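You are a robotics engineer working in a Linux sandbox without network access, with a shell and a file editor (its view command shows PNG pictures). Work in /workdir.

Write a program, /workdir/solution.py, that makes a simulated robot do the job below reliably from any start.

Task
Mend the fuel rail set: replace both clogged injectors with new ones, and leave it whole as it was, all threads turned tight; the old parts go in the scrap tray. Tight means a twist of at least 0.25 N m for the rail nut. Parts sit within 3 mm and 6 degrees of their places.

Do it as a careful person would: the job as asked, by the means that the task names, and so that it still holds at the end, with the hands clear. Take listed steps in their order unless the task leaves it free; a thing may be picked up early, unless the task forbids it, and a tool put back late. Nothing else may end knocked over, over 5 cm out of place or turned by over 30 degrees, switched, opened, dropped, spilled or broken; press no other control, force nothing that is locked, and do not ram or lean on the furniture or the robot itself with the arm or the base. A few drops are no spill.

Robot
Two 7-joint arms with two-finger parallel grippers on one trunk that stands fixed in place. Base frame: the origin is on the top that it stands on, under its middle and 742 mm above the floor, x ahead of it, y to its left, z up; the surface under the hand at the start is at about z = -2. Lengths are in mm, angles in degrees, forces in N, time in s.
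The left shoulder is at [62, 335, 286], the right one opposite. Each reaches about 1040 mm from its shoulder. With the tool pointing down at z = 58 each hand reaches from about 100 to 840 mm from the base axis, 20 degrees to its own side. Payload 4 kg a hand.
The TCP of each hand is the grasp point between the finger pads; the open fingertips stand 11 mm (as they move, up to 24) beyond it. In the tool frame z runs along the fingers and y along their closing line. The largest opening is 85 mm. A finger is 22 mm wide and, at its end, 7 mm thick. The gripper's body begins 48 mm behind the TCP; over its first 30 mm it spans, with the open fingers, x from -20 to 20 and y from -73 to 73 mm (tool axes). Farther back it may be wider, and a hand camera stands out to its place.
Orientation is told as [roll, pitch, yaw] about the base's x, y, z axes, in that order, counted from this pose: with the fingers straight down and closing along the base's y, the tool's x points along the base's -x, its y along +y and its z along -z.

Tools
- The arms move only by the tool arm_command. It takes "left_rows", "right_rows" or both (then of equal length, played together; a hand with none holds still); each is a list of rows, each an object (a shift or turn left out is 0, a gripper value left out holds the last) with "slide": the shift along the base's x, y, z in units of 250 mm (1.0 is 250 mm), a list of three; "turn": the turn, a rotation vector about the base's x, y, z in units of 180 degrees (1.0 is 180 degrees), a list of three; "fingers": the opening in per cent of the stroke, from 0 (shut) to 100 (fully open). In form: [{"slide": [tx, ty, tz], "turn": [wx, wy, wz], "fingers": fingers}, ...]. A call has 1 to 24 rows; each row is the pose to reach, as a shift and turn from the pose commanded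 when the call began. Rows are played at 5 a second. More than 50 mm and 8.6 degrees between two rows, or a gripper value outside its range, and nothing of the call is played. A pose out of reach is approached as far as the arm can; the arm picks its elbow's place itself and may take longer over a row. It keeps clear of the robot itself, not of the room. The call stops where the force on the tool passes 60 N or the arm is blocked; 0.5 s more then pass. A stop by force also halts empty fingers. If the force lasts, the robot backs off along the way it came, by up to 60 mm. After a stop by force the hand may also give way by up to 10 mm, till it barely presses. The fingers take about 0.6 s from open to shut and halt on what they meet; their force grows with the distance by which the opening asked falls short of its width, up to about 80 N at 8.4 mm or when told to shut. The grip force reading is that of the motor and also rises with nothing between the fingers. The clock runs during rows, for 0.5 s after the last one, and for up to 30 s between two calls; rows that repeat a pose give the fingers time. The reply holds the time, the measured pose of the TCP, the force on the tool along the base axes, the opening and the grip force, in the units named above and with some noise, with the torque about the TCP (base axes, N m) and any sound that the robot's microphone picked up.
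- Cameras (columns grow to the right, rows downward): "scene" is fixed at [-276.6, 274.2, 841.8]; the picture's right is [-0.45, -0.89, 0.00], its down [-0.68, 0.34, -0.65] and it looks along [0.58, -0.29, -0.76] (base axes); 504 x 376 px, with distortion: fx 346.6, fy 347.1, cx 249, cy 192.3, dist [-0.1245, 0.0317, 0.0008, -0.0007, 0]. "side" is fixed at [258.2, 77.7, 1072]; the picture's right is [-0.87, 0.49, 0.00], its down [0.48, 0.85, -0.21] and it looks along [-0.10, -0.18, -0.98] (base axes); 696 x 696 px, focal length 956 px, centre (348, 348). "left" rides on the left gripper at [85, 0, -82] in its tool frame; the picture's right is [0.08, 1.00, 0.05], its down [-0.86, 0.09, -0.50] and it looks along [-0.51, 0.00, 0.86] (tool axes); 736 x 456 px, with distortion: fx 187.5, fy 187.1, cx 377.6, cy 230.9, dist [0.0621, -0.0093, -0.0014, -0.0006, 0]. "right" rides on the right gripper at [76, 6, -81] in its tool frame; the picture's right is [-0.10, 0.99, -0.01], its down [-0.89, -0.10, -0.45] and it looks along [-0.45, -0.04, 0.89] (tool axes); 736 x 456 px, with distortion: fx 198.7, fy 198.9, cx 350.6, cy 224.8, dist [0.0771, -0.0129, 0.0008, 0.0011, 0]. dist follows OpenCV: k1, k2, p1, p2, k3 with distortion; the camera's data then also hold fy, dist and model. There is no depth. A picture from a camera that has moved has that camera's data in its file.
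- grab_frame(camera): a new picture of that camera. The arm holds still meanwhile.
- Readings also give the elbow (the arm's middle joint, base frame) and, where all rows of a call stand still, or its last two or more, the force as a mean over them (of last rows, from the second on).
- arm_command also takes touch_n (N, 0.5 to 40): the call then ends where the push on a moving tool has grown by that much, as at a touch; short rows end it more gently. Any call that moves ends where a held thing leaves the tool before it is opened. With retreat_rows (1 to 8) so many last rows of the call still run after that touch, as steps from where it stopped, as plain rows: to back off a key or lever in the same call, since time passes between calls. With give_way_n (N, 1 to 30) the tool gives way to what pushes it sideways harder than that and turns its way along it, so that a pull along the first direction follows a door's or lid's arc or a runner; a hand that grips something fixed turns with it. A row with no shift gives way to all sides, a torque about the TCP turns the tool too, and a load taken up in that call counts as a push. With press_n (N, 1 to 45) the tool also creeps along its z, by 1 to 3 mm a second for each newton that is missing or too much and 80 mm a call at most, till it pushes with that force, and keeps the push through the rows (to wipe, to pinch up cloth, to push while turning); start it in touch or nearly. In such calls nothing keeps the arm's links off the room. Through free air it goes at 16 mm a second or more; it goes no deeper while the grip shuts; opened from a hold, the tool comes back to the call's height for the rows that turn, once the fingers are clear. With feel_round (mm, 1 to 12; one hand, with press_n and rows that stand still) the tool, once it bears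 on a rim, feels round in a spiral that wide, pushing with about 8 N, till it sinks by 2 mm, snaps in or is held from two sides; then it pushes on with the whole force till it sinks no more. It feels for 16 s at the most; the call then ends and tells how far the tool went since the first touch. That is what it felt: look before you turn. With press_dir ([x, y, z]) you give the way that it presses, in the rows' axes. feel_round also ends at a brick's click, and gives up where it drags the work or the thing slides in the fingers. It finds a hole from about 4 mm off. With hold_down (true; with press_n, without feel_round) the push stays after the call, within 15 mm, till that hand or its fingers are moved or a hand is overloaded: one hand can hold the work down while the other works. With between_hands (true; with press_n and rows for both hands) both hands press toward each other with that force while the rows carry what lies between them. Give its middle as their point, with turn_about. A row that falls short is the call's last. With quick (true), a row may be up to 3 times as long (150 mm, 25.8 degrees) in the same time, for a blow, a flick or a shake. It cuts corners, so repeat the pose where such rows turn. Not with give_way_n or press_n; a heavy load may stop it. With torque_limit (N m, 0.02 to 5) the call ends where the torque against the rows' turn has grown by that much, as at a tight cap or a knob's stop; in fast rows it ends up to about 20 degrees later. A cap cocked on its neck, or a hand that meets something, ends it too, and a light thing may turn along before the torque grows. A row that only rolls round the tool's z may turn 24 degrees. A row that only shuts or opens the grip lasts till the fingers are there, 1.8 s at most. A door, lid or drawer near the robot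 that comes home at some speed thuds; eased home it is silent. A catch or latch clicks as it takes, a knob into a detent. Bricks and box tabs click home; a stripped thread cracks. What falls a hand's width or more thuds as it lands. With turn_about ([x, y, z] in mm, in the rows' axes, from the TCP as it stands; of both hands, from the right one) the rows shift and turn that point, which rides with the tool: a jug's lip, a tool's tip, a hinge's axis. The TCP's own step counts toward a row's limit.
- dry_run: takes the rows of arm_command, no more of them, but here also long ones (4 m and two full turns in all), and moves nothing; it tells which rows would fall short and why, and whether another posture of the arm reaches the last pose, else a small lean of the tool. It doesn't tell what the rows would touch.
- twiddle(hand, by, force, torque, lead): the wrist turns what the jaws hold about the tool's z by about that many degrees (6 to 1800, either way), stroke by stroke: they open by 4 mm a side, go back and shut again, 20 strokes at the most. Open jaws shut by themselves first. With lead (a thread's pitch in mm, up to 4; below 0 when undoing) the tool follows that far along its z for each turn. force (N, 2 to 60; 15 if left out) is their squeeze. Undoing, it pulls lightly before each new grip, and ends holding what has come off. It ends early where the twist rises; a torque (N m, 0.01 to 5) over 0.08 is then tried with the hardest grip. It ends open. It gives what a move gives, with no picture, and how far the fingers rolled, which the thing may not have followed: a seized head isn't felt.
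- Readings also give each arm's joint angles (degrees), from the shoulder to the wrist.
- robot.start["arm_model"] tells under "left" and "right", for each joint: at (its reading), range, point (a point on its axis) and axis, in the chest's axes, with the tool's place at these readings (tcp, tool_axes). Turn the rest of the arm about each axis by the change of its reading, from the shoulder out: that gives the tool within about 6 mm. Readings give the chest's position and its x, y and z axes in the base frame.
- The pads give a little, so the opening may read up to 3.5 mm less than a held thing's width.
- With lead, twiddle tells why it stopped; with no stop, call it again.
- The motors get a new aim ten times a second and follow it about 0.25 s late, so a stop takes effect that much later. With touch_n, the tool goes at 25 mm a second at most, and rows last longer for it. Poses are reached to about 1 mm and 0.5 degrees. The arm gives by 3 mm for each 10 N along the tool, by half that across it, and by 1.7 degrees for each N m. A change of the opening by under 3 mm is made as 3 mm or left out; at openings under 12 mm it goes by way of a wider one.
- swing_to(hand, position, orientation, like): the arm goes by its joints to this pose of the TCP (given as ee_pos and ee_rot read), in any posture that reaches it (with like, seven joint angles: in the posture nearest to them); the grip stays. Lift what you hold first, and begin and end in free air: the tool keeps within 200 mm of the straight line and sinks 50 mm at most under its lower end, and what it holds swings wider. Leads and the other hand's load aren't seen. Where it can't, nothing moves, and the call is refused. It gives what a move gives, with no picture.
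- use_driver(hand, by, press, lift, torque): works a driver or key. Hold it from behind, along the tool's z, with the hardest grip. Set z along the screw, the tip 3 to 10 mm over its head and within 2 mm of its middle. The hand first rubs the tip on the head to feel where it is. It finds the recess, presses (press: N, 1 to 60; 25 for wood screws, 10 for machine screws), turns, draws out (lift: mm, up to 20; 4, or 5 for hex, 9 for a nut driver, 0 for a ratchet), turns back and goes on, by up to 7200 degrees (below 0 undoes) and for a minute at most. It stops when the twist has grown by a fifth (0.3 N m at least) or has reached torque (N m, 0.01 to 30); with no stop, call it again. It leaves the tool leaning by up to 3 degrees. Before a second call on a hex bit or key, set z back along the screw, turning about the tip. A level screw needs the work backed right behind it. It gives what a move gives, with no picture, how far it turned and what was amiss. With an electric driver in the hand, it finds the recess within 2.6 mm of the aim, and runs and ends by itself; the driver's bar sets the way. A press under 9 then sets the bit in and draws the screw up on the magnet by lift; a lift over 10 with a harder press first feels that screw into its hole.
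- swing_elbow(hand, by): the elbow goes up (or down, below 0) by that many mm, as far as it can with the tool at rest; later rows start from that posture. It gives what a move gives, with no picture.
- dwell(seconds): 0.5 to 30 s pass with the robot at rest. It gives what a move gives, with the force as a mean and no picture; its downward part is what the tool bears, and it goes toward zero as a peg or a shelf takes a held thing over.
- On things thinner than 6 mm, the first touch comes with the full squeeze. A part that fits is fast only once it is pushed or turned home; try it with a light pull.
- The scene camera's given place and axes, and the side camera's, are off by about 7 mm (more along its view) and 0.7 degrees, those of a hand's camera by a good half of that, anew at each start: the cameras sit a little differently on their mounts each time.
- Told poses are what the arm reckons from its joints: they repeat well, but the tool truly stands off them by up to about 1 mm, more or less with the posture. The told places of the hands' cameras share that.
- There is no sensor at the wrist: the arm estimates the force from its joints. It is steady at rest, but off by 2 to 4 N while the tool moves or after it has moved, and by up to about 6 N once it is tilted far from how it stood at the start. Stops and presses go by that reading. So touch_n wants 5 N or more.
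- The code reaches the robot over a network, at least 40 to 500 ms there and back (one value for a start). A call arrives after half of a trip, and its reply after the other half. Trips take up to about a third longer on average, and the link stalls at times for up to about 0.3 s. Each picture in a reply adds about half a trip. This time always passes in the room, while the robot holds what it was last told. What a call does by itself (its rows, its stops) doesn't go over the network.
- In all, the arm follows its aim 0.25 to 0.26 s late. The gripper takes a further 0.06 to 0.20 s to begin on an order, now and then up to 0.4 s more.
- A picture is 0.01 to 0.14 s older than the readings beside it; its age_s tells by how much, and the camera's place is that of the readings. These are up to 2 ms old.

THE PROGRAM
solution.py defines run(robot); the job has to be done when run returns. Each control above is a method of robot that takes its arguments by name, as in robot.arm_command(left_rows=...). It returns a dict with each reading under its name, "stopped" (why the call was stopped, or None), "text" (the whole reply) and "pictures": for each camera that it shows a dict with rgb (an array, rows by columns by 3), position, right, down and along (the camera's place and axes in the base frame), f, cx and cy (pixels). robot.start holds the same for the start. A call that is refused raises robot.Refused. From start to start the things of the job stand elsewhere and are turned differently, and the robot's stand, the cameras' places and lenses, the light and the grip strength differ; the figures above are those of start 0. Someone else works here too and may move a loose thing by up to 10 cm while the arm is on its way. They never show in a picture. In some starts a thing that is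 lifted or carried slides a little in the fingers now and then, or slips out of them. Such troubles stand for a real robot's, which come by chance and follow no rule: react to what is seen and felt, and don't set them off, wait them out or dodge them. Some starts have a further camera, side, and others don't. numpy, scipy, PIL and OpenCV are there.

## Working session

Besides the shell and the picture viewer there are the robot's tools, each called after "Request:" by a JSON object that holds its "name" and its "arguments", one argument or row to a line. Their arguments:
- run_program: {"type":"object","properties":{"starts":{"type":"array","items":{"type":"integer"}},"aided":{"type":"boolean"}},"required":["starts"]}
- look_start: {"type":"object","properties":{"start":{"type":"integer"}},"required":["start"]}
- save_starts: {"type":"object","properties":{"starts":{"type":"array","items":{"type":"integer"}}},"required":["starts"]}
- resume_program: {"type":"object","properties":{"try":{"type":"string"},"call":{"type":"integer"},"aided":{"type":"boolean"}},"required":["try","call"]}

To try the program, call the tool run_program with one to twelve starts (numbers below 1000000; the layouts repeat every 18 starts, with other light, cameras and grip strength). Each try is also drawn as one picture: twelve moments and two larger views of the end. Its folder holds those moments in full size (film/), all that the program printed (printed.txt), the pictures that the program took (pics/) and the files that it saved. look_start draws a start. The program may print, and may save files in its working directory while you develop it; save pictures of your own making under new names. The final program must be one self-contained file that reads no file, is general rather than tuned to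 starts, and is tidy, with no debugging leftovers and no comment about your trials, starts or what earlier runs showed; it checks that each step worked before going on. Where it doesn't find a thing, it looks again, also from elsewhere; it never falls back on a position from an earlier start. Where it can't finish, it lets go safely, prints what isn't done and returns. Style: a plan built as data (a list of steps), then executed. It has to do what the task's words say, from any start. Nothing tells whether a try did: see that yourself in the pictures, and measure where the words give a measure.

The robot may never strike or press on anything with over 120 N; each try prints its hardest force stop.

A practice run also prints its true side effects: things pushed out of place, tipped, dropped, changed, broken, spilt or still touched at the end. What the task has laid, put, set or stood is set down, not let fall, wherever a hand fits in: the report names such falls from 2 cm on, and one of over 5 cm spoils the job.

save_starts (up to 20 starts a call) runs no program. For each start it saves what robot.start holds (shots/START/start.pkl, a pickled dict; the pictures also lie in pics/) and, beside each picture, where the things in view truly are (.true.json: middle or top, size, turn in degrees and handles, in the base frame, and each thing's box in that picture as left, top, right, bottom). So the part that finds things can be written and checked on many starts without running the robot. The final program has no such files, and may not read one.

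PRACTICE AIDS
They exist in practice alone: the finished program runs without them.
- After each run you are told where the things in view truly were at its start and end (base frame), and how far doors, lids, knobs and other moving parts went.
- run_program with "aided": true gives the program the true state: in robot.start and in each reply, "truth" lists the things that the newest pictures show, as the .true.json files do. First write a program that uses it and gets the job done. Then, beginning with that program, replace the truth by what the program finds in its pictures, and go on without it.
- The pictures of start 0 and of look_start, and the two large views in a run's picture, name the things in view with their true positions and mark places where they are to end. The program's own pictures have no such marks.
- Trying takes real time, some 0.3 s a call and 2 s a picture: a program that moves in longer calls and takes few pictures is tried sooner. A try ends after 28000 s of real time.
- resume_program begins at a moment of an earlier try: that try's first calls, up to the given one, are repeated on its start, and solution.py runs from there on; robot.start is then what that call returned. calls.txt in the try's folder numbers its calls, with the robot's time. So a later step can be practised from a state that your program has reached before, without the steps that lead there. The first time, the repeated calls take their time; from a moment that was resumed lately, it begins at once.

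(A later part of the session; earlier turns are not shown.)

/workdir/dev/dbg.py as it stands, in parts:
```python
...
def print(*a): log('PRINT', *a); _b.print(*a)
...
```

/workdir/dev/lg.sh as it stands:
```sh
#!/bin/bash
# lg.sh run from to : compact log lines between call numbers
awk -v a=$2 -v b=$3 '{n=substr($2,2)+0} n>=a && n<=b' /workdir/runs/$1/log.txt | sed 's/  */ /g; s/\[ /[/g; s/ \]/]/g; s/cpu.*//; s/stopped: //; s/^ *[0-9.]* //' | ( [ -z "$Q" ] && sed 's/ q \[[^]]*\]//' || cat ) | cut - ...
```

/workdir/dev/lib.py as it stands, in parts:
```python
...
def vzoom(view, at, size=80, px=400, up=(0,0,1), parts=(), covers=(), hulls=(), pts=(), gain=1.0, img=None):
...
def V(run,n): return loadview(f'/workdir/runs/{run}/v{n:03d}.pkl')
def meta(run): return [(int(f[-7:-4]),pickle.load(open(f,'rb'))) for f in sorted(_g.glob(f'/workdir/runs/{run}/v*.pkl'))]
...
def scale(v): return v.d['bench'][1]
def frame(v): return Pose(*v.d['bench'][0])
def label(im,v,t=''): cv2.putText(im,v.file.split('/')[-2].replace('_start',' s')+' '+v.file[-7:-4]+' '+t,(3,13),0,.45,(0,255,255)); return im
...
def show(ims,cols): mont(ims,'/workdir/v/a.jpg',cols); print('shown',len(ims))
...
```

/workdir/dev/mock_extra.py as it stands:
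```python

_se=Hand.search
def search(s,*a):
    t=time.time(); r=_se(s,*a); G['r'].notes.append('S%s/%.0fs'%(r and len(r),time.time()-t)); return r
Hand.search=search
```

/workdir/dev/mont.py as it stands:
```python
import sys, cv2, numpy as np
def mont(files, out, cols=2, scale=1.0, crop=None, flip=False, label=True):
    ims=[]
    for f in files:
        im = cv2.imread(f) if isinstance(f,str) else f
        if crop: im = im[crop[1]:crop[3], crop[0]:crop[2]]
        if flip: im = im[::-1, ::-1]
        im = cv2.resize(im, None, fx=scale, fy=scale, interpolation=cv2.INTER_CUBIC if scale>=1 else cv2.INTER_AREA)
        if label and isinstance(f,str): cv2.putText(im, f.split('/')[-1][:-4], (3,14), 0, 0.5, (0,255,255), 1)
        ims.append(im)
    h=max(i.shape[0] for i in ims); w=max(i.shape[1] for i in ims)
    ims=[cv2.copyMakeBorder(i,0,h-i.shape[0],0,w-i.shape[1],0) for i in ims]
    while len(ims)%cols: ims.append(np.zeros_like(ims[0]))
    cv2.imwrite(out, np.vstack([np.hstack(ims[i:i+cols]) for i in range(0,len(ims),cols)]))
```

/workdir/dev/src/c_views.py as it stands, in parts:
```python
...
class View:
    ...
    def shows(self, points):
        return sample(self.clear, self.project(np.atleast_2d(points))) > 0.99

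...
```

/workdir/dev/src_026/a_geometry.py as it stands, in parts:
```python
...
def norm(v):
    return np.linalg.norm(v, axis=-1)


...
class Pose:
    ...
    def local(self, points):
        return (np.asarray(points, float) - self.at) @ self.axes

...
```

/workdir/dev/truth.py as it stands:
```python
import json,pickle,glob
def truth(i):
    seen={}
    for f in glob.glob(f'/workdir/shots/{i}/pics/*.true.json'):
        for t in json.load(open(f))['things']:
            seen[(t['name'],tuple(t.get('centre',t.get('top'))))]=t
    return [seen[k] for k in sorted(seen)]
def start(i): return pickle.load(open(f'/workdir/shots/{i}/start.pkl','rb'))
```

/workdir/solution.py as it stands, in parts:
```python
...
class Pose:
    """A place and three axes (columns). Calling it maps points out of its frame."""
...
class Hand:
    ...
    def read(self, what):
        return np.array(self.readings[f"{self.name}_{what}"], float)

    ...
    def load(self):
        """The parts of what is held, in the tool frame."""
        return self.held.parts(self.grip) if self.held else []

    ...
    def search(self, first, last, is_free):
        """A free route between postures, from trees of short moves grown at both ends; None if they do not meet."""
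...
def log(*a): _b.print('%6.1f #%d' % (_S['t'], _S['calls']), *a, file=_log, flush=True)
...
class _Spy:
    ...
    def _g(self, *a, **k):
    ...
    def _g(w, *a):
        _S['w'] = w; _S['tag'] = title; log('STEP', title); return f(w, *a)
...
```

```bash
cd /workdir/dev; W=190 ./lg.sh 028_start99 505 640 | grep "SEE\|PRINT\|left the\|view" | cut -c1-150 | head -60; cat > t32.py <<'E'
from lib import *
r='028_start99'; ims=[]; P=np.array([308,254,4.])
for n,d in meta(r):
    if 514<=d['call']<=1320:
        v=V(r,n)
        if norm(v.camera.at-P)<420 and v.shows(P)[0]: ims.append(label(vzoom(v,P,130,280,gain=1.2),v,'%d'%norm(v.camera.at-P)))
print(len(ims)); show(ims[:20],5)
E
python3 t32.py
```

```text
#505 view 68 left look<look<pick_up
#505 SEE nut fit match 0.96 [445.8 450.1 0.4] yaw 0.0 tilt 0.0 
#505 SEE nut fit match 1.00 [445.3 450.1 -0.7] yaw 0.0 tilt 0.0 
#511 view 69 left look<take<lift
#511 SEE nut fit_in_hand [445.9 449.9 -0.7] yaw 0.2 tilt 0.2 grip [0.4 -0. 27.7] chg [-0. -0. 1.4] [0. 0. -0.] 
#514 L follow<travel<travel [341.7 298.7 156.5] [-0.2 0. 167.5] g 0.0 F [1 -2 -2] T 0.08 heard: thud stopped in row 8 (left hand): the held thing left
#514 PRINT Trouble in the step 'screw the first rail nut on tight': the nut slipped out of the left hand.
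#520 view 70 left look<look<look_at
#524 view 71 left look<look<look_at
#524 SEE nut find match 0.41 [443.4 135.2 24.5] yaw 180.0 tilt 180.0 
#527 view 72 left look<look<look_at
#531 view 73 left look<look<look_at
#531 SEE nut find match 0.43 [445.7 130.1 23.7] yaw 0.0 tilt 0.0 
#537 view 74 right look<look<look_at
#540 view 75 right look<look<look_at
#540 SEE nut find match 0.25 [531.2 92.1 139.8] yaw 0.0 tilt 0.0 
#546 view 76 left look<look<look_at
#550 view 77 left look<look<look_at
#550 SEE nut find match 0.16 [539. 108.6 125.1] yaw 180.0 tilt 180.0 
#553 view 78 left look<look<look_at
#557 view 79 left look<look<look_at
#557 SEE nut find match 0.55 [689. 319. 3.3] yaw 0.0 tilt 90.0 
#560 view 80 left look<look<look_at
#563 view 81 left look<look<look_at
#563 SEE nut find match 0.55 [703. 323. 3.3] yaw 0.0 tilt 90.0 
#566 view 82 left look<look<look_at
#569 view 83 left look<look<look_at
#569 SEE nut find match 0.55 [707. 347. 3.3] yaw 0.0 tilt 90.0 
#573 view 84 left look<look<look_at
#577 view 85 left look<look<look_at
#577 SEE nut find match 0.27 [206.5 -3.6 36.4] yaw 0.0 tilt 0.0 
#582 view 86 left look<look<look_at
#585 view 87 left look<look<look_at
#585 SEE nut find match 0.23 [373.8 325.1 95.] yaw 0.0 tilt 0.0 
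#590 view 88 right look<look<look_at
#593 view 89 right look<look<look_at
#593 SEE nut find match 0.35 [434.8 -153.1 134.6] yaw 0.0 tilt 0.0 
#596 view 90 right look<look<look_at
#600 view 91 right look<look<look_at
#600 SEE nut find match 0.36 [435.7 -131. 155.9] yaw 180.0 tilt 180.0 
#603 view 92 right look<look<look_at
#606 view 93 right look<look<look_at
#606 SEE nut find match 0.39 [432.7 -153. 136.3] yaw 0.0 tilt 0.0 
#609 view 94 right look<look<look_at
#613 view 95 right look<look<look_at
#613 SEE nut find match 0.19 [109. -121. 3.3] yaw 0.0 tilt 90.0 
#616 view 96 right look<look<look_at
#619 view 97 right look<look<look_at
#619 SEE nut find match 0.55 [629. -461. 3.3] yaw 0.0 tilt 90.0 
#622 view 98 right look<look<look_at
#625 view 99 right look<look<look_at
#625 SEE nut find match 0.55 [643. -402. 3.3] yaw 0.0 tilt 90.0 
#628 view 100 right look<look<look_at
#631 view 101 right look<look<look_at
#631 SEE nut find match 0.55 [642. -433. 3.3] yaw 0.0 tilt 90.0 
#634 view 102 right look<look<look_at
#637 view 103 right look<look<look_at
#637 SEE nut find match 0.17 [9. -521. 3.3] yaw 0.0 tilt 90.0 
#637 PRINT Trouble in the step 'screw the first rail nut on tight': the nut is nowhere to be seen.
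72
shown 20
```

View /workdir/v/a.jpg

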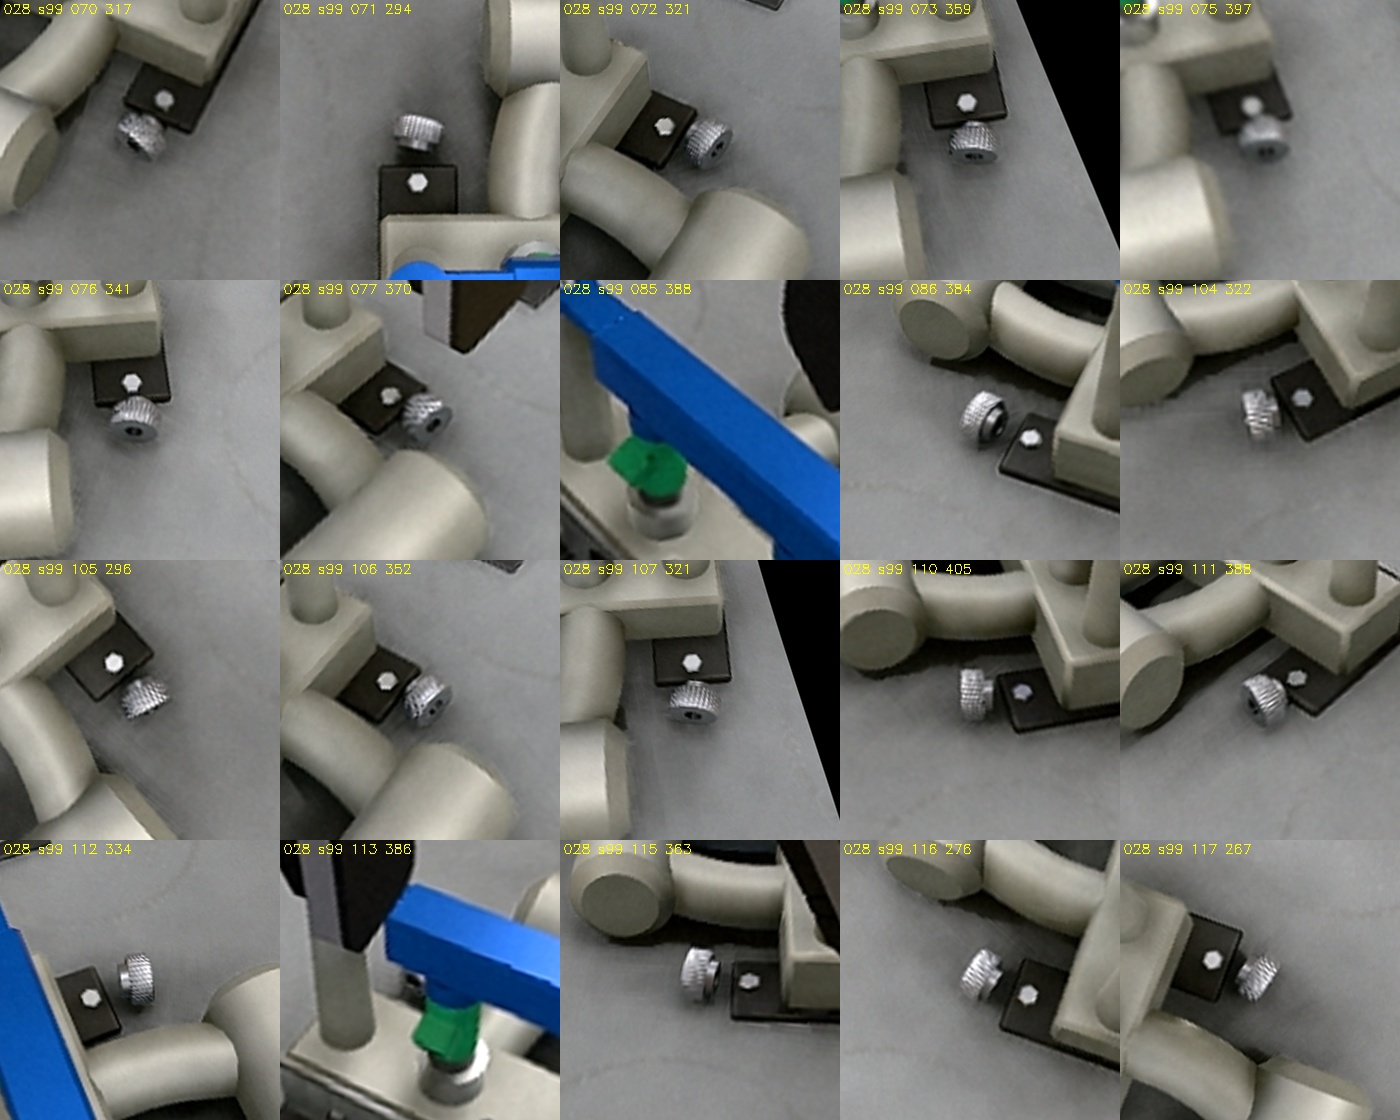

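```bash
cd /workdir/dev; grep -n "PRINT" ../runs/028_start91/log.txt | cut -c1-150 | head -5; N=$(grep "slipped" ../runs/028_start91/log.txt | head -1 | sed 's/.*#\([0-9]*\) .*/\1/'); W=190 ./lg.sh 028_start91 $((N-6)) $((N+30)) | cut -c1-170; cat > t32.py <<'E'
from lib import *
r='028_start91'; ims=[]; P=np.array([263,84,12.])
for n,d in meta(r):
    if any(d['lost'] or []) or n>45:
        v=V(r,n)
        if norm(v.camera.at-P)<420 and v.shows(P)[0]: ims.append(label(vzoom(v,P,170,350,gain=1.2),v,'%d'%norm(v.camera.at-P)))
print(frame(v).local(P)/scale(v)); show(ims[:8],4)
E
python3 t32.py
```

```text
246: 516.9 #247 PRINT Trouble in the step 'scrap the first clogged injector': the injector slipped out of the right hand.
266: 551.3 #268 PRINT Trouble in the step 'scrap the first clogged injector': there is no pose with room enough.
279: 579.5 #281 PRINT Trouble in the step 'scrap the first clogged injector': there is no pose with room enough.
290: 602.3 #292 PRINT Trouble in the step 'scrap the first clogged injector': there is no pose with room enough.
299: 614.3 #300 PRINT Trouble in the step 'scrap the first clogged injector': there is no pose with room enough.
#241 R shift<feel<close_on [201.9 184.9 108.5] [-0.1 -0.1 -113.4] g 24.0 F [1 1 -1] T -0.02
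#242 R set_gap<close_on<pull_injector [201.9 185. 108.9] [-0.1 -0.1 -113.2] g 12.5 F [0 1 0] T 0.09
#243 view 22 right look<take<lift
#243 SEE injector fit_in_hand [197.1 184.5 62.1] yaw -82.8 tilt 0.1 grip [0.1 -0. 77.2] chg [0.1 -0. 0.7] [-0. 0.1 -0.4] 
#244 R shift<lift<pull_injector [202.4 185.1 139.3] [-0.1 -0.1 -113.4] g 12.5 F [1 0 -1] T -0.08 heard: pop
#245 R follow<move<travel [202.3 184.2 168.9] [-0.1 -0.1 -113.4] g 12.5 F [1 2 0] T 0.13
#247 R follow<travel<travel [292.7 -0.7 162.2] [-0.2 0.2 -116.4] g 0.0 F [2 0 -2] T 0.04 stopped in row 7 (right hand): the held thing left the tool; the commanded pose i
#247 PRINT Trouble in the step 'scrap the first clogged injector': the injector slipped out of the right hand.
#248 R set_gap<draw_back<carry_out [292.7 -0.6 162.] [-0.2 0.2 -116.4] g 6.1 F [1 0 -1] T 0.06
#249 R shift<draw_back<carry_out [292.4 -0.5 192.2] [-0.2 0.3 -116.4] g 6.1 F [2 2 0] T -0.03
#249 STEP scrap the first clogged injector
#250 R set_gap<travel<travel [292.9 -0.8 191.9] [-0.2 0.2 -116.4] g 85.1 F [2 2 0] T -0.04
#252 R follow<travel<travel [292.4 -0.1 211.5] [0.2 0. -120.] g 85.1 F [3 1 -1] T 0.17
#253 view 23 right look<look<look_at
#255 R follow<travel<travel [292.7 -0.9 211.6] [-0.3 0. 89.9] g 85.1 F [0 1 -1] T 0.03
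#256 R follow<travel<travel [292.6 -0.7 211.4] [-0.2 0. 90.] g 85.1 F [0 1 0] T 0.03
#257 view 24 right look<look<look_at
#257 SEE injector find match 0.61 [260.7 85.3 11.7] yaw 125.5 tilt 95.8 
#259 R follow<travel<travel [370.4 -539.9 379.8] [0.2 0. 120.1] g 85.1 F [2 2 0] T 0.0
#260 L set_gap<travel<travel [370.2 540.3 379.9] [0.2 0.1 -120.2] g 85.1 F [0 1 0] T -0.14
#262 L follow<travel<travel [266.2 89.3 136.] [0.1 0. -180.] g 85.1 F [0 1 -1] T 0.11
#263 view 25 left look<look<look_at
#265 L follow<travel<travel [267. 88.7 135.3] [0. 0. 20.8] g 85.1 F [0 0 0] T -0.12
#266 L follow<travel<travel [267.3 88.9 135.2] [-0.1 0. 0.] g 85.1 F [0 0 0] T -0.17
#267 L ease_posture<travel<travel [267.3 89.1 135.2] [-0.1 0. 0.] g 85.1 F [0 0 -1] T 0.1 left hand out of reach, approached as far as the arm can: row 1
#268 view 26 left look<look<look_at
#268 SEE injector find match 0.57 [262.2 83.5 15.1] yaw -47.5 tilt 72.5 
#268 PRINT Trouble in the step 'scrap the first clogged injector': there is no pose with room enough.
#269 L set_gap<draw_back<carry_out [267.3 89. 135.2] [-0.1 0. 0.1] g 85.1 F [0 1 -1] T 0.09
#270 L shift<draw_back<carry_out [267.1 88.7 165.4] [-0.1 -0.1 0.1] g 85.1 F [0 -1 -1] T -0.16
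#270 STEP scrap the first clogged injector
#272 L follow<travel<travel [427.9 365.6 308.5] [0.3 0.3 157.6] g 85.1 F [0 0 -1] T -0.19
#273 L follow<travel<travel [370.2 540. 380.3] [0.1 0.3 -120.] g 85.1 F [-1 -1 -1] T -0.01
#275 R follow<travel<travel [267.3 89.1 133.] [-0.3 0.1 179.8] g 85.1 F [1 1 -1] T -0.08
#276 view 27 right look<look<look_at
[ 5.03 51.94 23.89]
shown 4
```

View /workdir/v/a.jpg

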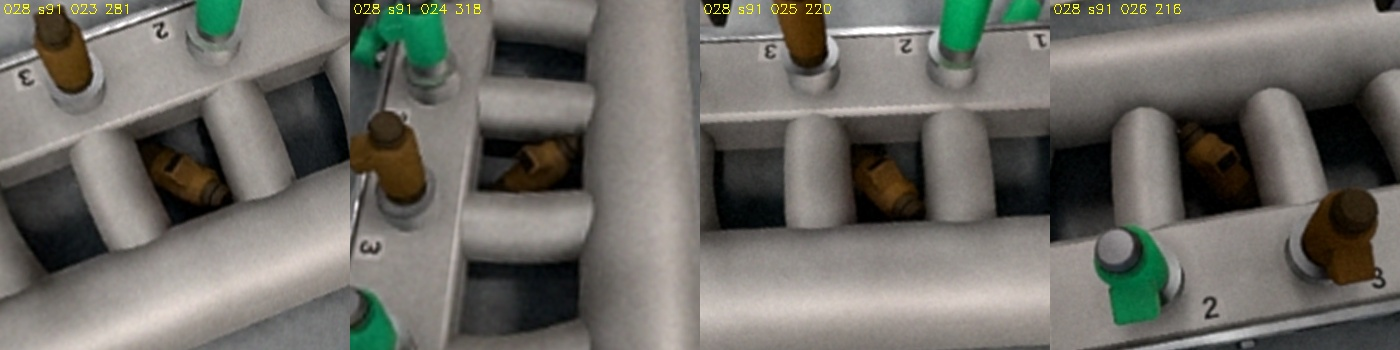

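```bash
cd /workdir/dev; cat > t33.py <<'E'
from lib import *
import re,os
for d in sorted(_g.glob('/workdir/runs/0[12][0-9]_start*')):
    f=d+'/log.txt'
    if not os.path.exists(f) or int(d.split('/')[-1][:3])<17: continue
    L=open(f).read().split('\n'); r=d.split('/')[-1]
    if 'e22' in open(d+'/solution.py').read()[-1500:] : continue
    for i,l in enumerate(L):
        if 'slipped out' in l and 'PRINT' in l:
            try:
                F=Pose(*pickle.load(open(sorted(_g.glob(d+'/v*.pkl'))[-1],'rb'))['bench'][0])
                p=np.array(re.search(r'\[([^\]]*)\]',L[i-1]).group(1).split(),float)
                print(r,F.local(p).round(0),p.round(0),l.split("step")[1][:90],'|','OK' if any('is mended' in x for x in L) else 'FAIL', 'real' if 'left the' in L[i-1] else '')
            except Exception as e: print(r,'?',l[-60:])
E
python3 t33.py; cat mock.py | head -120
```

```text
"""kinematic dry run of the plan: planner + python errors only"""
import glob,sys,time,pickle
for _f in sorted(glob.glob('/workdir/dev/src/[a-y]*.py')): exec(compile(open(_f).read(),_f,'exec'))
from truth import truth,start
np.set_printoptions(precision=1,suppress=True,linewidth=200)
G=dict(v=False)
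def caller(n=2): return sys._getframe(n)
def local(name):
    f=sys._getframe(1)
    while f and name not in f.f_locals: f=f.f_back
    return f and f.f_locals[name]
class R:
    class Refused(Exception): pass
    def __init__(s,i):
        s.start=start(i%18); s.r={k:v for k,v in s.start.items() if k!='pictures'}; s.t=0; s.notes=[]
        s.p={n:Pose(np.array(s.r[n+'_ee_pos']),Rotation.from_euler('xyz',s.r[n+'_ee_rot'],degrees=True).as_matrix()@DOWN) for n in ('left','right')}
    def put(s,n,p):
        sd=1 if n=='left' else -1; s.p[n]=p
        s.r.update({n+'_ee_pos':p.at,n+'_ee_rot':Rotation.from_matrix(p.axes@DOWN).as_euler('xyz',degrees=True),n+'_joint angles':joints_for(sd,p),n+'_elbow':elbow_for(sd,p),'stopped':None,'text':'heard: snap'}); return dict(s.r)
    def arm_command(s,**k):
        for n in ('left','right'):
            if n+'_rows' in k:
                rows=k[n+'_rows']; assert 1<=len(rows)<=24,len(rows); s.t+=len(rows)/5+.8; p0=last=s.p[n]
                for r in rows:
                    p=p0.moved(np.multiply(r.get('slide',ORIGIN),250)).turned(np.multiply(r.get('turn',ORIGIN),180)); a,b=last.way_to(p); last=p
                    assert norm(a)<=50 and (norm(b)<=8.6 or norm(b)<=24 and norm(np.cross(b,p.axes[:,2]))<.5),(a,b)
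                    if 'fingers' in r: s.r[n+'_finger_gap']=r['fingers']*.85 or local('width') or local('grasp').width; s.t+=.6
                return s.put(n,p)
    def dry_run(s,**k): return dict(text='every row is in reach')
    def swing_to(s,hand,position,orientation,like):
        s.t+=10; s.notes.append('SWING(%s)'%local('title')); return s.put(hand,Pose(np.array(position),Rotation.from_euler('xyz',orientation,degrees=True).as_matrix()@DOWN))
    def swing_elbow(s,**k): s.notes.append('ELBOW'); return dict(s.r)
    def twiddle(s,**k): s.t+=12; return dict(s.r,stopped='torque asked')
class FV:
    def __init__(s,h): s.camera=h.pose@h.mount; s.clear=1
    def without(s,p): return s
    def seen_from(s,p): return s
Hand.look=lambda s,p=None:FV(s); true_camera_shift=lambda v:ORIGIN
def feel(s,v,*a,**k):
    c=caller().f_code.co_name; L=caller().f_locals
    d={'park':18,'lower_home':L.get('above'),'take_off_nut':0,'unscrew':0}.get(c)
    s.shift(v if d is None else unit(v)*d,3); return d is not None
Hand.feel=feel; Hand.push=property(lambda s:G.get('push',0)); Hand.is_held_down=lambda s:caller().f_code.co_name not in('take_off_nut','unscrew')
_shift=Hand.shift
def shift(s,v,*a,**k):
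    c=caller().f_code.co_name
    if c=='press': G['push']=30*(v[2]<0); s.snapped=True; return False
    return _shift(s,v,*a,**k)
Hand.shift=shift
_roll=Hand.roll
def roll(s,*a,**k): _roll(s,*a,**k); return 'torque_limit' in k and caller().f_code.co_name=='turn_down' and local('_')>1900
Hand.roll=roll
def find(s,*a):
    if isinstance(s,Nut) and s.mounted: return upright(s.pose.at),1.
    return s.pose,1.
for c in (Nut,Rail,Injector): c.find=find; c.fit=lambda s,v,p:(p,1.)
Thing.fit_in_hand=lambda s,v,g:g; align=lambda v,sh,sp,*a:(sh(np.zeros(len(sp))),(np.zeros(len(sp)),np.ones(3)))[1]; Injector.overlap=lambda *a:float(caller().f_code.co_name in('look_at_seat','<lambda>'))
find_tray=lambda v,t:(G['b'].tray,G['b'].tray_size)
def binit(s,views):
    G['b']=s; i=G['i']; rng=np.random.default_rng(i); T=truth(i%18); g=lambda n:[t for t in T if t['name']==n]
    r=g('fuel rail')[0]; s.scale=sc=r['size'][0]/339; s.frame=upright([*r['centre'][:2],r['centre'][2]-123*sc],r['yaw']); z=s.table
    s.rail=Rail(s.spot(0,RAIL_HEIGHT),sc); s.nuts=[Nut(s.spot(x,NUT_HEIGHT),sc) for x in STUDS]; s.studs=[n.pose.at for n in s.nuts]; s.seated=[Injector(s.spot(x,SEAT_HEIGHT),sc) for x in SEATS]
    l=min(g('leaflet'),key=lambda t:t['centre'][0]); s.leaflet=(upright([*l['centre'][:2],z],l['yaw'])@upright(-l['size'][1]/2*Y))(LEAFLET*(l['size'][0]/2+35,1,1))
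    s.clogged_seats=sorted(int(np.argmin([norm(x.middle()-t['centre']) for x in s.seated])) for t in g('clogged injector'))
    if len(s.clogged_seats)<2 or i>=18: s.clogged_seats=sorted(rng.choice(4,2,False))
    t=g('scrap tray')[0]; s.tray=upright([*t['centre'][:2],z],t['yaw']); s.tray_size=np.array(t['size'])/(2,2,1); s.holder=s.spot(-rng.uniform(250,290),0).place(HOLDER,sc)
    def lying(c):
        A=turn(Z*rng.uniform(0,360))@turn(Y*90)@turn(Z*rng.choice((10,170))); return Pose(np.array([*c[:2],z+9.9*sc])-A[:,2]*32*sc,A)
    s.spares=[]; s.things=[s.rail,*s.nuts,*s.seated]
    for t in [t for t in g('port injector') if t['centre'][2]<55]:
        S=Solid(s.parts([])+STAND_PARTS)
        while True:
            c=t['centre'] if i<18 else s.frame((rng.uniform(-375,86),rng.uniform(-176,164),0))
            P=max([lying(c) for _ in range(12 if i<18 else 1)],key=lambda P:min(3,S.clearance(np.vstack(P.place(INJECTOR,sc)))))
            if i<18 or S.clearance(np.vstack(P.place(INJECTOR,sc)))>2: break
        if i<18 and t['tilt']<20: P=upright([*t['centre'][:2],z],t['yaw'])
        s.spares.append(Injector(P,sc,False)); s.things.append(s.spares[-1])
    s.chart=Chart((60,700),(-620,620),z,5); s.bare=(abs(s.frame.local(s.chart.points)[...,:2])<(550,380)).all(2)
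    if glob.glob('/tmp/bare_%d.pkl'%(i%18)): s.bare=pickle.load(open('/tmp/bare_%d.pkl'%(i%18),'rb'))
Bench.__init__=binit
_ch=cheapest
def cheapest(options,room_of,*a):
    b=_ch(options,room_of,*a); c=[o[0] for o in options if o[1] is b][0]; f=caller(); f=f.f_back if f.f_code.co_name=='choose' else f
    G['log'].append('%s %s c%.1f r%.0f %s'%(f.f_code.co_name,b[0].name[0] if isinstance(b[0],Hand) else '',c,room_of(b),b[-1].hold if isinstance(b[-1],Grasp) else ''))
    if G['v']: print('     ',G['log'][-1],(b[1][0] if isinstance(b[0],Hand) else b[0]).at,round(angle_between((b[1][0] if isinstance(b[0],Hand) else b[0]).axes[:,2],-Z)))
    if isinstance(b[-1],Grasp) and b[-1].hold!='top' and f.f_locals.get('keep'): G['r'].notes.append('%s:%s r%.0f'%(b[0].name[0],b[-1].hold,room_of(b)))
    if f.f_code.co_name=='choose_tray_place' and f.f_back.f_code.co_name=='scrap_injector': G['r'].notes.append('T%s%d'%(b[0].name[0],round(angle_between(b[1][0].axes[:,2],-Z))))
    return b
exec(open('/workdir/dev/mock_extra.py').read())
if __name__=='__main__':
    G['v']=len(sys.argv)==2
    for i in map(int,sys.argv[1:]):
        r=R(i); G.update(i=i,log=[],r=r); t=time.time(); print(i,end=' ',flush=True); run(r); print('      sim %.0f cpu %.0f'%(r.t,time.time()-t),*r.notes,flush=True)Traceback (most recent call last):
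  File "/workdir/dev/t33.py", line 3, in <module>
    for d in sorted(_g.glob('/workdir/runs/0[12][0-9]_start*')):
                    ^^
NameError: name '_g' is not defined
```

```bash
cd /workdir/dev; cat src/b_robot_model.py; cat mall.sh; cat t25.py | head -40
```

```text
# ---------------------------------------------------------------- the robot's shape

OPEN = 85.3
SHOULDER = np.array([60.0, 330.0, 285.6])
UPPER_ARM, FOREARM, HAND_LENGTH = 420.8, 314.4, 309.5
JOINTS_EASY = np.array([(-120, 120), (-60, 90), (-1, 1), (25, 134), (-100, 100), (28, 100), (-110, 110)])
JOINTS_POSSIBLE = np.array([(-165, 165), (-110, 120), (-2, 2), (10, 142), (-150, 150), (12, 113), (-150, 150)])
JOINT_LEVERS = np.array([1, 1, 0, 0.8, 0.5, 0.6, 0.25])
WRIST_PARTS = [lathe((-135, 40), (-350, 50), sides=12), box((30, 74), (-47, 47), (-170, -133)),
               box((30, 115), (-24, 24), (-128, -68))]
STAND_PARTS = ([lathe((-15, 60), (135, 60)), box((-115, 0), (-36, 36), (85, 135)),
                rod((-20, 0, 100), (-100, 0, 750), 32)]
               + [part + SHOULDER * (1, side, 0) for side in (-1, 1)
                  for part in (box((-52, 52), (-52, 52), (-15, 6)), lathe((0, 48), (200, 48), (250, 58), (335, 58)))])


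def fingertip(gap):
    """How far the fingertips stand beyond the TCP at this opening."""
    return np.sqrt(57.15 ** 2 - (gap / 2 - 5.4) ** 2) - 32.3


def gripper_parts(gap):
    """The gripper as convex parts in the tool frame."""
    h, t = gap / 2, fingertip(gap)
    knuckle = box((-13.5, 13.5), (h + 21, h + 31), (t - 55, t - 46))
    hinge = box((-19.5, 19.5), (h + 1, h + 13), (t - 50, t - 39))
    finger = [box((-11, 11), (h, h + 7), (t - 38, t)),
              box((-7.5, 7.5), (h + 6, h + 14), (t - 42, t - 5)),
              np.vstack([knuckle, hinge * (0.7, 1, 1)]),
              np.vstack([knuckle, box((-13.5, 13.5), (50, 63 + h / 8), (-68 - h / 2, -60 - h / 2))]),
              np.vstack([hinge, box((-19.5, 19.5), (7, 19), (-83, -72))])]
    return finger + [part * (1, -1, 1) for part in finger] + [lathe((-56, 30), (-73, 40), (-135, 40), sides=12)]


@functools.lru_cache(maxsize=None)
def hand_points(gap):
    """Points all over the gripper, its camera and the wrist, in the tool frame."""
    return np.vstack([wireframe(gripper_parts(gap), 12), wireframe(WRIST_PARTS, 30)])


def joints_for(side, tool):
    """The joint angles that give a tool pose with the elbow up (side: 1 left, -1 right)."""
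    wrist = tool.backed(HAND_LENGTH).at - SHOULDER * (1, side, 1)
    bend = np.arccos(np.clip((wrist @ wrist - UPPER_ARM ** 2 - FOREARM ** 2) / (2 * UPPER_ARM * FOREARM), -1, 1))
    lean = np.arctan2(norm(wrist[:2]), wrist[2])
    lean -= np.arctan2(FOREARM * np.sin(bend), UPPER_ARM + FOREARM * np.cos(bend))
    m = (turn(Z * heading(wrist)) @ turn(Y * np.degrees(lean + bend))).T @ tool.axes * (-1, -1, 1)
    rest = [lean, 0, bend, side * np.arctan2(m[1, 2], m[0, 2]), np.arccos(np.clip(m[2, 2], -1, 1)),
            side * np.arctan2(m[2, 1], -m[2, 0])]
    return np.array([-side * heading(wrist), *np.degrees(rest)])


def tool_for(side, joints):
    """The inverse of joints_for."""
    upper = turn(Z * -side * joints[0]) @ turn(Y * joints[1])
    fore = upper @ turn(Y * joints[3])
    axes = fore @ turn(Z * side * joints[4]) @ turn(Y * joints[5]) @ turn(Z * (side * joints[6] + 180))
    wrist = SHOULDER * (1, side, 1) + UPPER_ARM * upper[:, 2] + FOREARM * fore[:, 2]
    return Pose(wrist + HAND_LENGTH * axes[:, 2], axes)


def elbow_for(side, tool):
    joints = joints_for(side, tool)
    return SHOULDER * (1, side, 1) + turn(Z * -side * joints[0]) @ turn(Y * joints[1]) @ (UPPER_ARM * Z)


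def strain(side, tool):
    """0 for an easy posture, 1 more for each joint that is close to its end, infinite out of reach."""
    shares = ((joints_for(side, tool)[:, None] - JOINTS_EASY) / (JOINTS_POSSIBLE - JOINTS_EASY)).max(1).clip(0)
    return np.inf if shares.max() > 1 else float(shares @ shares)
a=${1:-0}; n=${2:-18}; export OMP_NUM_THREADS=1 OPENBLAS_NUM_THREADS=1
(python3 mock.py $(seq $a $((a+n/2-1))) > /tmp/m1 2>&1 &  python3 mock.py $(seq $((a+n/2)) $((a+n-1))) > /tmp/m2 2>&1; wait); cat /tmp/m1 /tmp/m2 | grep -v "^Trouble\|^Not done" | sed -z 's/The fuel rail set is mended.\n */ok /g' | cut -c1-200
from lib import *
import collections
ims=[]; S=collections.defaultdict(lambda:np.zeros(4))
for i in range(18):
    P,parts=pickle.load(open('/tmp/carry_%d.pkl'%i,'rb')); im=np.full((230,400,3),255,np.uint8); px=lambda p:np.int32(np.stack([200+p[:,0]/3,115-p[:,1]/3],1))
    for p in parts: cv2.polylines(im,[cv2.convexHull(px(p))],True,(150,150,150))
    for _,t,n,p in P:
        k=t.split()[0]+n; cv2.polylines(im,[px(p)],False,dict(takenut=(0,0,255),screwnut=(255,0,255),takerail=(255,0,0),putrail=(255,200,0),scrapinjector=(0,100,150),fitinjector=(0,180,0))[k],1,cv2.LINE_AA)
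        p=p[1:]; S[k]+=(len(p),np.sum((abs(p[:,0])<165)&(p[:,1]>15)&(p[:,1]<115)),np.sum((abs(p[:,0])<175)&(abs(p[:,1]+7)<22)),p[:,2].sum())
    ims.append(im)
for k,s in S.items(): print(k,'rows %.0f wells %.1f row %.1f height %.0f'%(*s[:3]/18,s[3]/s[0]))
show(ims[:12],3)
```

```bash
cd /workdir/dev; sed -i 's/^import re,os/import re,os,glob as _g/' t33.py; python3 t33.py; cat t24.py; cat mock_extra.py; python3 t25.py
```

```text
017_start2 [ 45. 153. 221.] [415.  11. 214.]  'take off the first rail nut': the nut slipped out of the left hand. | FAIL real
018_start10 [-168. -163.  100.] [144. 100.  99.]  'take off the second rail nut': the nut slipped out of the right hand. | FAIL real
018_start12 [381. 186.  71.] [ 418. -351.   65.]  'put the rail back': the rail slipped out of the right hand. | FAIL real
021_start36 [ 35.   6. 127.] [247. -58. 125.]  'fit the first new injector': the injector slipped out of the left hand. | OK 
021_start47 [-342.  215.   49.] [495. 301.  41.]  'take off the first rail nut': the nut slipped out of the left hand. | FAIL real
021_start47 [   0. -103.   80.] [180. -44.  72.]  'scrap the second clogged injector': the injector slipped out of the right hand. | FAIL real
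021_start47 [-161. -152.  211.] [130. 118. 202.]  'fit the first new injector': the injector slipped out of the right hand. | FAIL real
021_start47 [-113. -108.  336.] [174.  69. 328.]  'fit the first new injector': the injector slipped out of the right hand. | FAIL real
021_start47 [362. 153. 265.] [ 438. -403.  256.]  'put the rail back': the rail slipped out of the right hand. | FAIL real
023_start44 [-209.   80.  167.] [385. 114. 161.]  'screw the first rail nut on tight': the nut slipped out of the left hand. | OK real
023_start47 [-201.   97.  116.] [378. 159. 108.]  'fit the second new injector': the injector slipped out of the right hand. | OK real
024_start54 [298.   7. 176.] [ 294. -317.  174.]  'scrap the first clogged injector': the injector slipped out of the left hand. | FAIL 
024_start54 [141.  14. 247.] [ 273. -161.  245.]  'scrap the second clogged injector': the injector slipped out of the right hand. | FAIL 
024_start54 [-66.  67. 204.] [291.  51. 202.]  'fit the second new injector': the injector slipped out of the right hand. | FAIL 
024_start54 [434. 163. 174.] [ 470. -425.  172.]  'put the rail back': the rail slipped out of the right hand. | FAIL 
024_start54 [-461.  266.  123.] [421. 474. 121.]  'screw the first rail nut on tight': the nut slipped out of the left hand. | FAIL 
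024_start55 [304.  -2. 117.] [ 246. -218.  107.]  'scrap the first clogged injector': the injector slipped out of the right hand. | OK 
024_start55 [ 19.  11. 266.] [227.  66. 256.]  'fit the second new injector': the injector slipped out of the left hand. | OK 
024_start56 [-246.  120.  277.] [450. 302. 272.]  'take off the first rail nut': the nut slipped out of the left hand. | OK real
024_start56 [264.  20. 122.] [ 237. -172.  118.]  'scrap the first clogged injector': the injector slipped out of the left hand. | OK 
024_start56 [-193.  -32.  165.] [290. 285. 160.]  'fit the second new injector': the injector slipped out of the left hand. | OK 
024_start56 [-452.  -85.  201.] [297. 549. 197.]  'put the rail back': the rail slipped out of the left hand. | OK real
024_start56 [-356.    8.  199.] [366. 434. 194.]  'put the rail back': the rail slipped out of the left hand. | OK 
024_start56 [-148.    2.  191.] [313. 234. 187.]  'screw the first rail nut on tight': the nut slipped out of the left hand. | OK real
024_start57 [173.  87. 194.] [393. -76. 189.]  'take off the second rail nut': the nut slipped out of the right hand. | OK 
024_start57 [270.  20. 185.] [ 343. -183.  179.]  'scrap the second clogged injector': the injector slipped out of the left hand. | OK 
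024_start57 [153.  -9. 310.] [296. -72. 304.]  'fit the second new injector': the injector slipped out of the right hand. | OK 
024_start57 [263. 175. 197.] [ 496. -150.  191.]  'screw the second rail nut on tight': the nut slipped out of the right hand. | OK 
024_start58 [212. 219. 158.] [ 468. -106.  148.]  'take off the first rail nut': the nut slipped out of the right hand. | FAIL 
024_start59 [-323.  157.   84.] [439. 417.  78.]  'take off the first rail nut': the nut slipped out of the left hand. | FAIL 
024_start59 [ -33. -114.  143.] [170. 125. 137.]  'take off the second rail nut': the nut slipped out of the right hand. | FAIL 
024_start60 [164.  36. 199.] [331. -89. 191.]  'take off the second rail nut': the nut slipped out of the right hand. | OK 
024_start60 [269.  34. 180.] [ 341. -193.  172.]  'scrap the second clogged injector': the injector slipped out of the left hand. | OK 
024_start60 [-296.  182.  264.] [419. 386. 257.]  'screw the first rail nut on tight': the nut slipped out of the left hand. | OK 
024_start61 [-163.  111.  339.] [339. 223. 339.]  'take off the first rail nut': the nut slipped out of the left hand. | FAIL 
024_start61 [  25. -129.  125.] [144. -10. 125.]  'bring the hands clear': the nut slipped out of the right hand. | FAIL 
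024_start62 [112.   6. 205.] [ 311. -207.  199.]  'take off the second rail nut': the nut slipped out of the right hand. | OK 
024_start62 [285. -21. 133.] [ 284. -380.  127.]  'scrap the second clogged injector': the injector slipped out of the right hand. | OK 
024_start62 [-116.  -99.  145.] [206.  21. 139.]  'fit the second new injector': the injector slipped out of the right hand. | OK 
024_start62 [-236.  102.  158.] [408. 141. 151.]  'screw the first rail nut on tight': the nut slipped out of the left hand. | OK 
024_start63 [-83. -93. 154.] [148. 202. 144.]  'take off the first rail nut': the nut slipped out of the right hand. | FAIL 
025_start54 [-205.  137.  259.] [337. 201. 257.]  'take off the first rail nut': the nut slipped out of the left hand. | FAIL 
025_start54 [167.  69. 177.] [ 332. -178.  175.]  'take off the second rail nut': the nut slipped out of the right hand. | FAIL 
025_start54 [ 20.  34. 328.] [273. -38. 326.]  'take off the rail': the rail slipped out of the right hand. | FAIL 
025_start54 [ 34.  -0. 245.] [241. -58. 244.]  'scrap the first clogged injector': the injector slipped out of the right hand. | FAIL 
025_start54 [297.   6. 149.] [ 292. -316.  147.]  'scrap the second clogged injector': the injector slipped out of the right hand. | FAIL 
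025_start54 [102.  -0. 196.] [ 253. -125.  194.]  'fit the second new injector': the injector slipped out of the left hand. | FAIL 
025_start57 [173.  87. 195.] [394. -76. 189.]  'take off the second rail nut': the nut slipped out of the right hand. | FAIL 
025_start57 [208.  30. 268.] [ 343. -120.  262.]  'scrap the first clogged injector': the injector slipped out of the left hand. | FAIL 
025_start57 [  7.  17. 311.] [297.  76. 306.]  'fit the first new injector': the injector slipped out of the left hand. | FAIL 
025_start57 [ 70.  -9. 239.] [282.  10. 233.]  'fit the second new injector': the injector slipped out of the right hand. | FAIL 
025_start57 [131.  37. 348.] [338. -42. 343.]  'put the rail back': the rail slipped out of the left hand. | FAIL 
025_start57 [-169.   -1.  208.] [251. 248. 203.]  'screw the first rail nut on tight': the nut slipped out of the left hand. | FAIL 
025_start57 [168.   0. 194.] [307. -85. 189.]  'screw the second rail nut on tight': the nut slipped out of the right hand. | FAIL 
025_start58 [208. 219. 158.] [ 468. -106.  151.]  'take off the first rail nut': the nut slipped out of the right hand. | FAIL 
025_start59 [-324.  156.   84.] [439. 417.  80.]  'take off the first rail nut': the nut slipped out of the left hand. | OK 
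025_start59 [ -32. -114.  143.] [170. 124. 139.]  'take off the second rail nut': the nut slipped out of the right hand. | OK 
025_start59 [283. -24. 126.] [ 260. -190.  122.]  'scrap the first clogged injector': the injector slipped out of the left hand. | OK 
025_start59 [-94. -60. 226.] [224. 188. 222.]  'fit the first new injector': the injector slipped out of the right hand. | OK real
025_start59 [-130. -136.  117.] [148. 223. 112.]  'fit the first new injector': the injector slipped out of the right hand. | OK real
025_start59 [-93. -99. 250.] [185. 186. 246.]  'fit the first new injector': the injector slipped out of the left hand. | OK real
025_start59 [-233.  162.  259.] [445. 326. 255.]  'put the rail back': the rail slipped out of the left hand. | OK 
025_start59 [-235.  164.  185.] [448. 329. 180.]  'screw the first rail nut on tight': the nut slipped out of the left hand. | OK 
025_start60 [161.  39. 200.] [334. -87. 192.]  'take off the second rail nut': the nut slipped out of the right hand. | FAIL 
025_start61 [-161.  110.  351.] [338. 223. 344.]  'take off the first rail nut': the nut slipped out of the left hand. | FAIL 
025_start61 [-27.  22. 218.] [281.  74. 212.]  'scrap the first clogged injector': the injector slipped out of the left hand. | FAIL 
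025_start63 [-100.  -76.  164.] [167. 217. 157.]  'take off the first rail nut': the nut slipped out of the right hand. | FAIL 
025_start64 [-248.   76.  131.] [394. 135. 130.]  'take off the first rail nut': the nut slipped out of the left hand. | OK 
025_start64 [164. 100. 180.] [ 340. -274.  180.]  'take off the second rail nut': the nut slipped out of the right hand. | OK 
025_start64 [  3. -27. 237.] [245. -92. 237.]  'fit the first new injector': the injector slipped out of the left hand. | OK 
025_start64 [-356.   97.  144.] [435. 237. 144.]  'screw the first rail nut on tight': the nut slipped out of the left hand. | OK 
025_start64 [191.  86. 195.] [ 321. -298.  195.]  'screw the second rail nut on tight': the nut slipped out of the left hand. | OK 
025_start65 [177.  26. 204.] [ 309. -220.  194.]  'take off the second rail nut': the nut slipped out of the right hand. | FAIL 
025_start66 [-455.  202.  119.] [544. 476. 114.]  'take off the first rail nut': the nut slipped out of the left hand. | OK 
025_start66 [  69. -108.  351.] [168.  -3. 346.]  'fit the first new injector': the injector slipped out of the right hand. | OK 
025_start66 [ 138. -109.  248.] [158. -71. 243.]  'fit the second new injector': the injector slipped out of the right hand. | OK 
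025_start66 [-469.  125.  202.] [470. 500. 197.]  'put the rail back': the rail slipped out of the left hand. | OK 
025_start66 [-150.   -0.  195.] [304. 199. 190.]  'screw the first rail nut on tight': the nut slipped out of the left hand. | OK 
025_start66 [195. 141. 166.] [ 399. -160.  160.]  'screw the second rail nut on tight': the nut slipped out of the right hand. | OK 
026_start76 [357. 254. 247.] [ 528. -246.  245.]  'take off the second rail nut': the nut slipped out of the right hand. | OK real
026_start76 [492. 123. 230.] [ 421. -401.  229.]  'put the rail back': the rail slipped out of the right hand. | OK real
028_start84 [294. -10. 179.] [ 235. -239.  172.]  'scrap the first clogged injector': the injector slipped out of the left hand. | OK real
028_start91 [ 92.  69. 173.] [293.  -1. 162.]  'scrap the first clogged injector': the injector slipped out of the right hand. | FAIL real
028_start92 [-343.   50.   45.] [403. 412.  40.]  'fit the first new injector': the injector slipped out of the left hand. | OK real
028_start99 [-195.   90.  163.] [342. 299. 156.]  'screw the first rail nut on tight': the nut slipped out of the left hand. | FAIL real
import sys; A=sys.argv[1:]; sys.argv=['x']
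src=open('mock.py').read().split("if __name__")[0]; exec(src)
_f=Hand.follow; P=[]
def follow(s,poses):
    if s.held: P.append((G['i'],local('title'),s.held.name,np.array([G['b'].frame.local(s.held.middle(p@s.grip))/G['b'].scale for p in [s.aim]+poses])))
    _f(s,poses)
Hand.follow=follow
for i in map(int,A):
    r=R(i); G.update(i=i,log=[],r=r); t=time.time(); run(r); print(i,round(r.t),round(time.time()-t),*r.notes)
    pickle.dump(([p for p in P if p[0]==i],[G['b'].frame.local(p)/G['b'].scale for p in G['b'].parts([])+STAND_PARTS]),open('/tmp/carry_%d.pkl'%i,'wb'))

_se=Hand.search
def search(s,*a):
    t=time.time(); r=_se(s,*a); G['r'].notes.append('S%s/%.0fs'%(r and len(r),time.time()-t)); return r
Hand.search=search
takenut rows 46 wells 2.0 row 6.6 height 171
takerail rows 24 wells 2.8 row 5.1 height 217
scrapinjector rows 74 wells 4.9 row 10.1 height 152
fitinjector rows 114 wells 11.2 row 32.3 height 220
putrail rows 23 wells 2.8 row 7.9 height 239
screwnut rows 51 wells 2.2 row 11.0 height 181
shown 12
```

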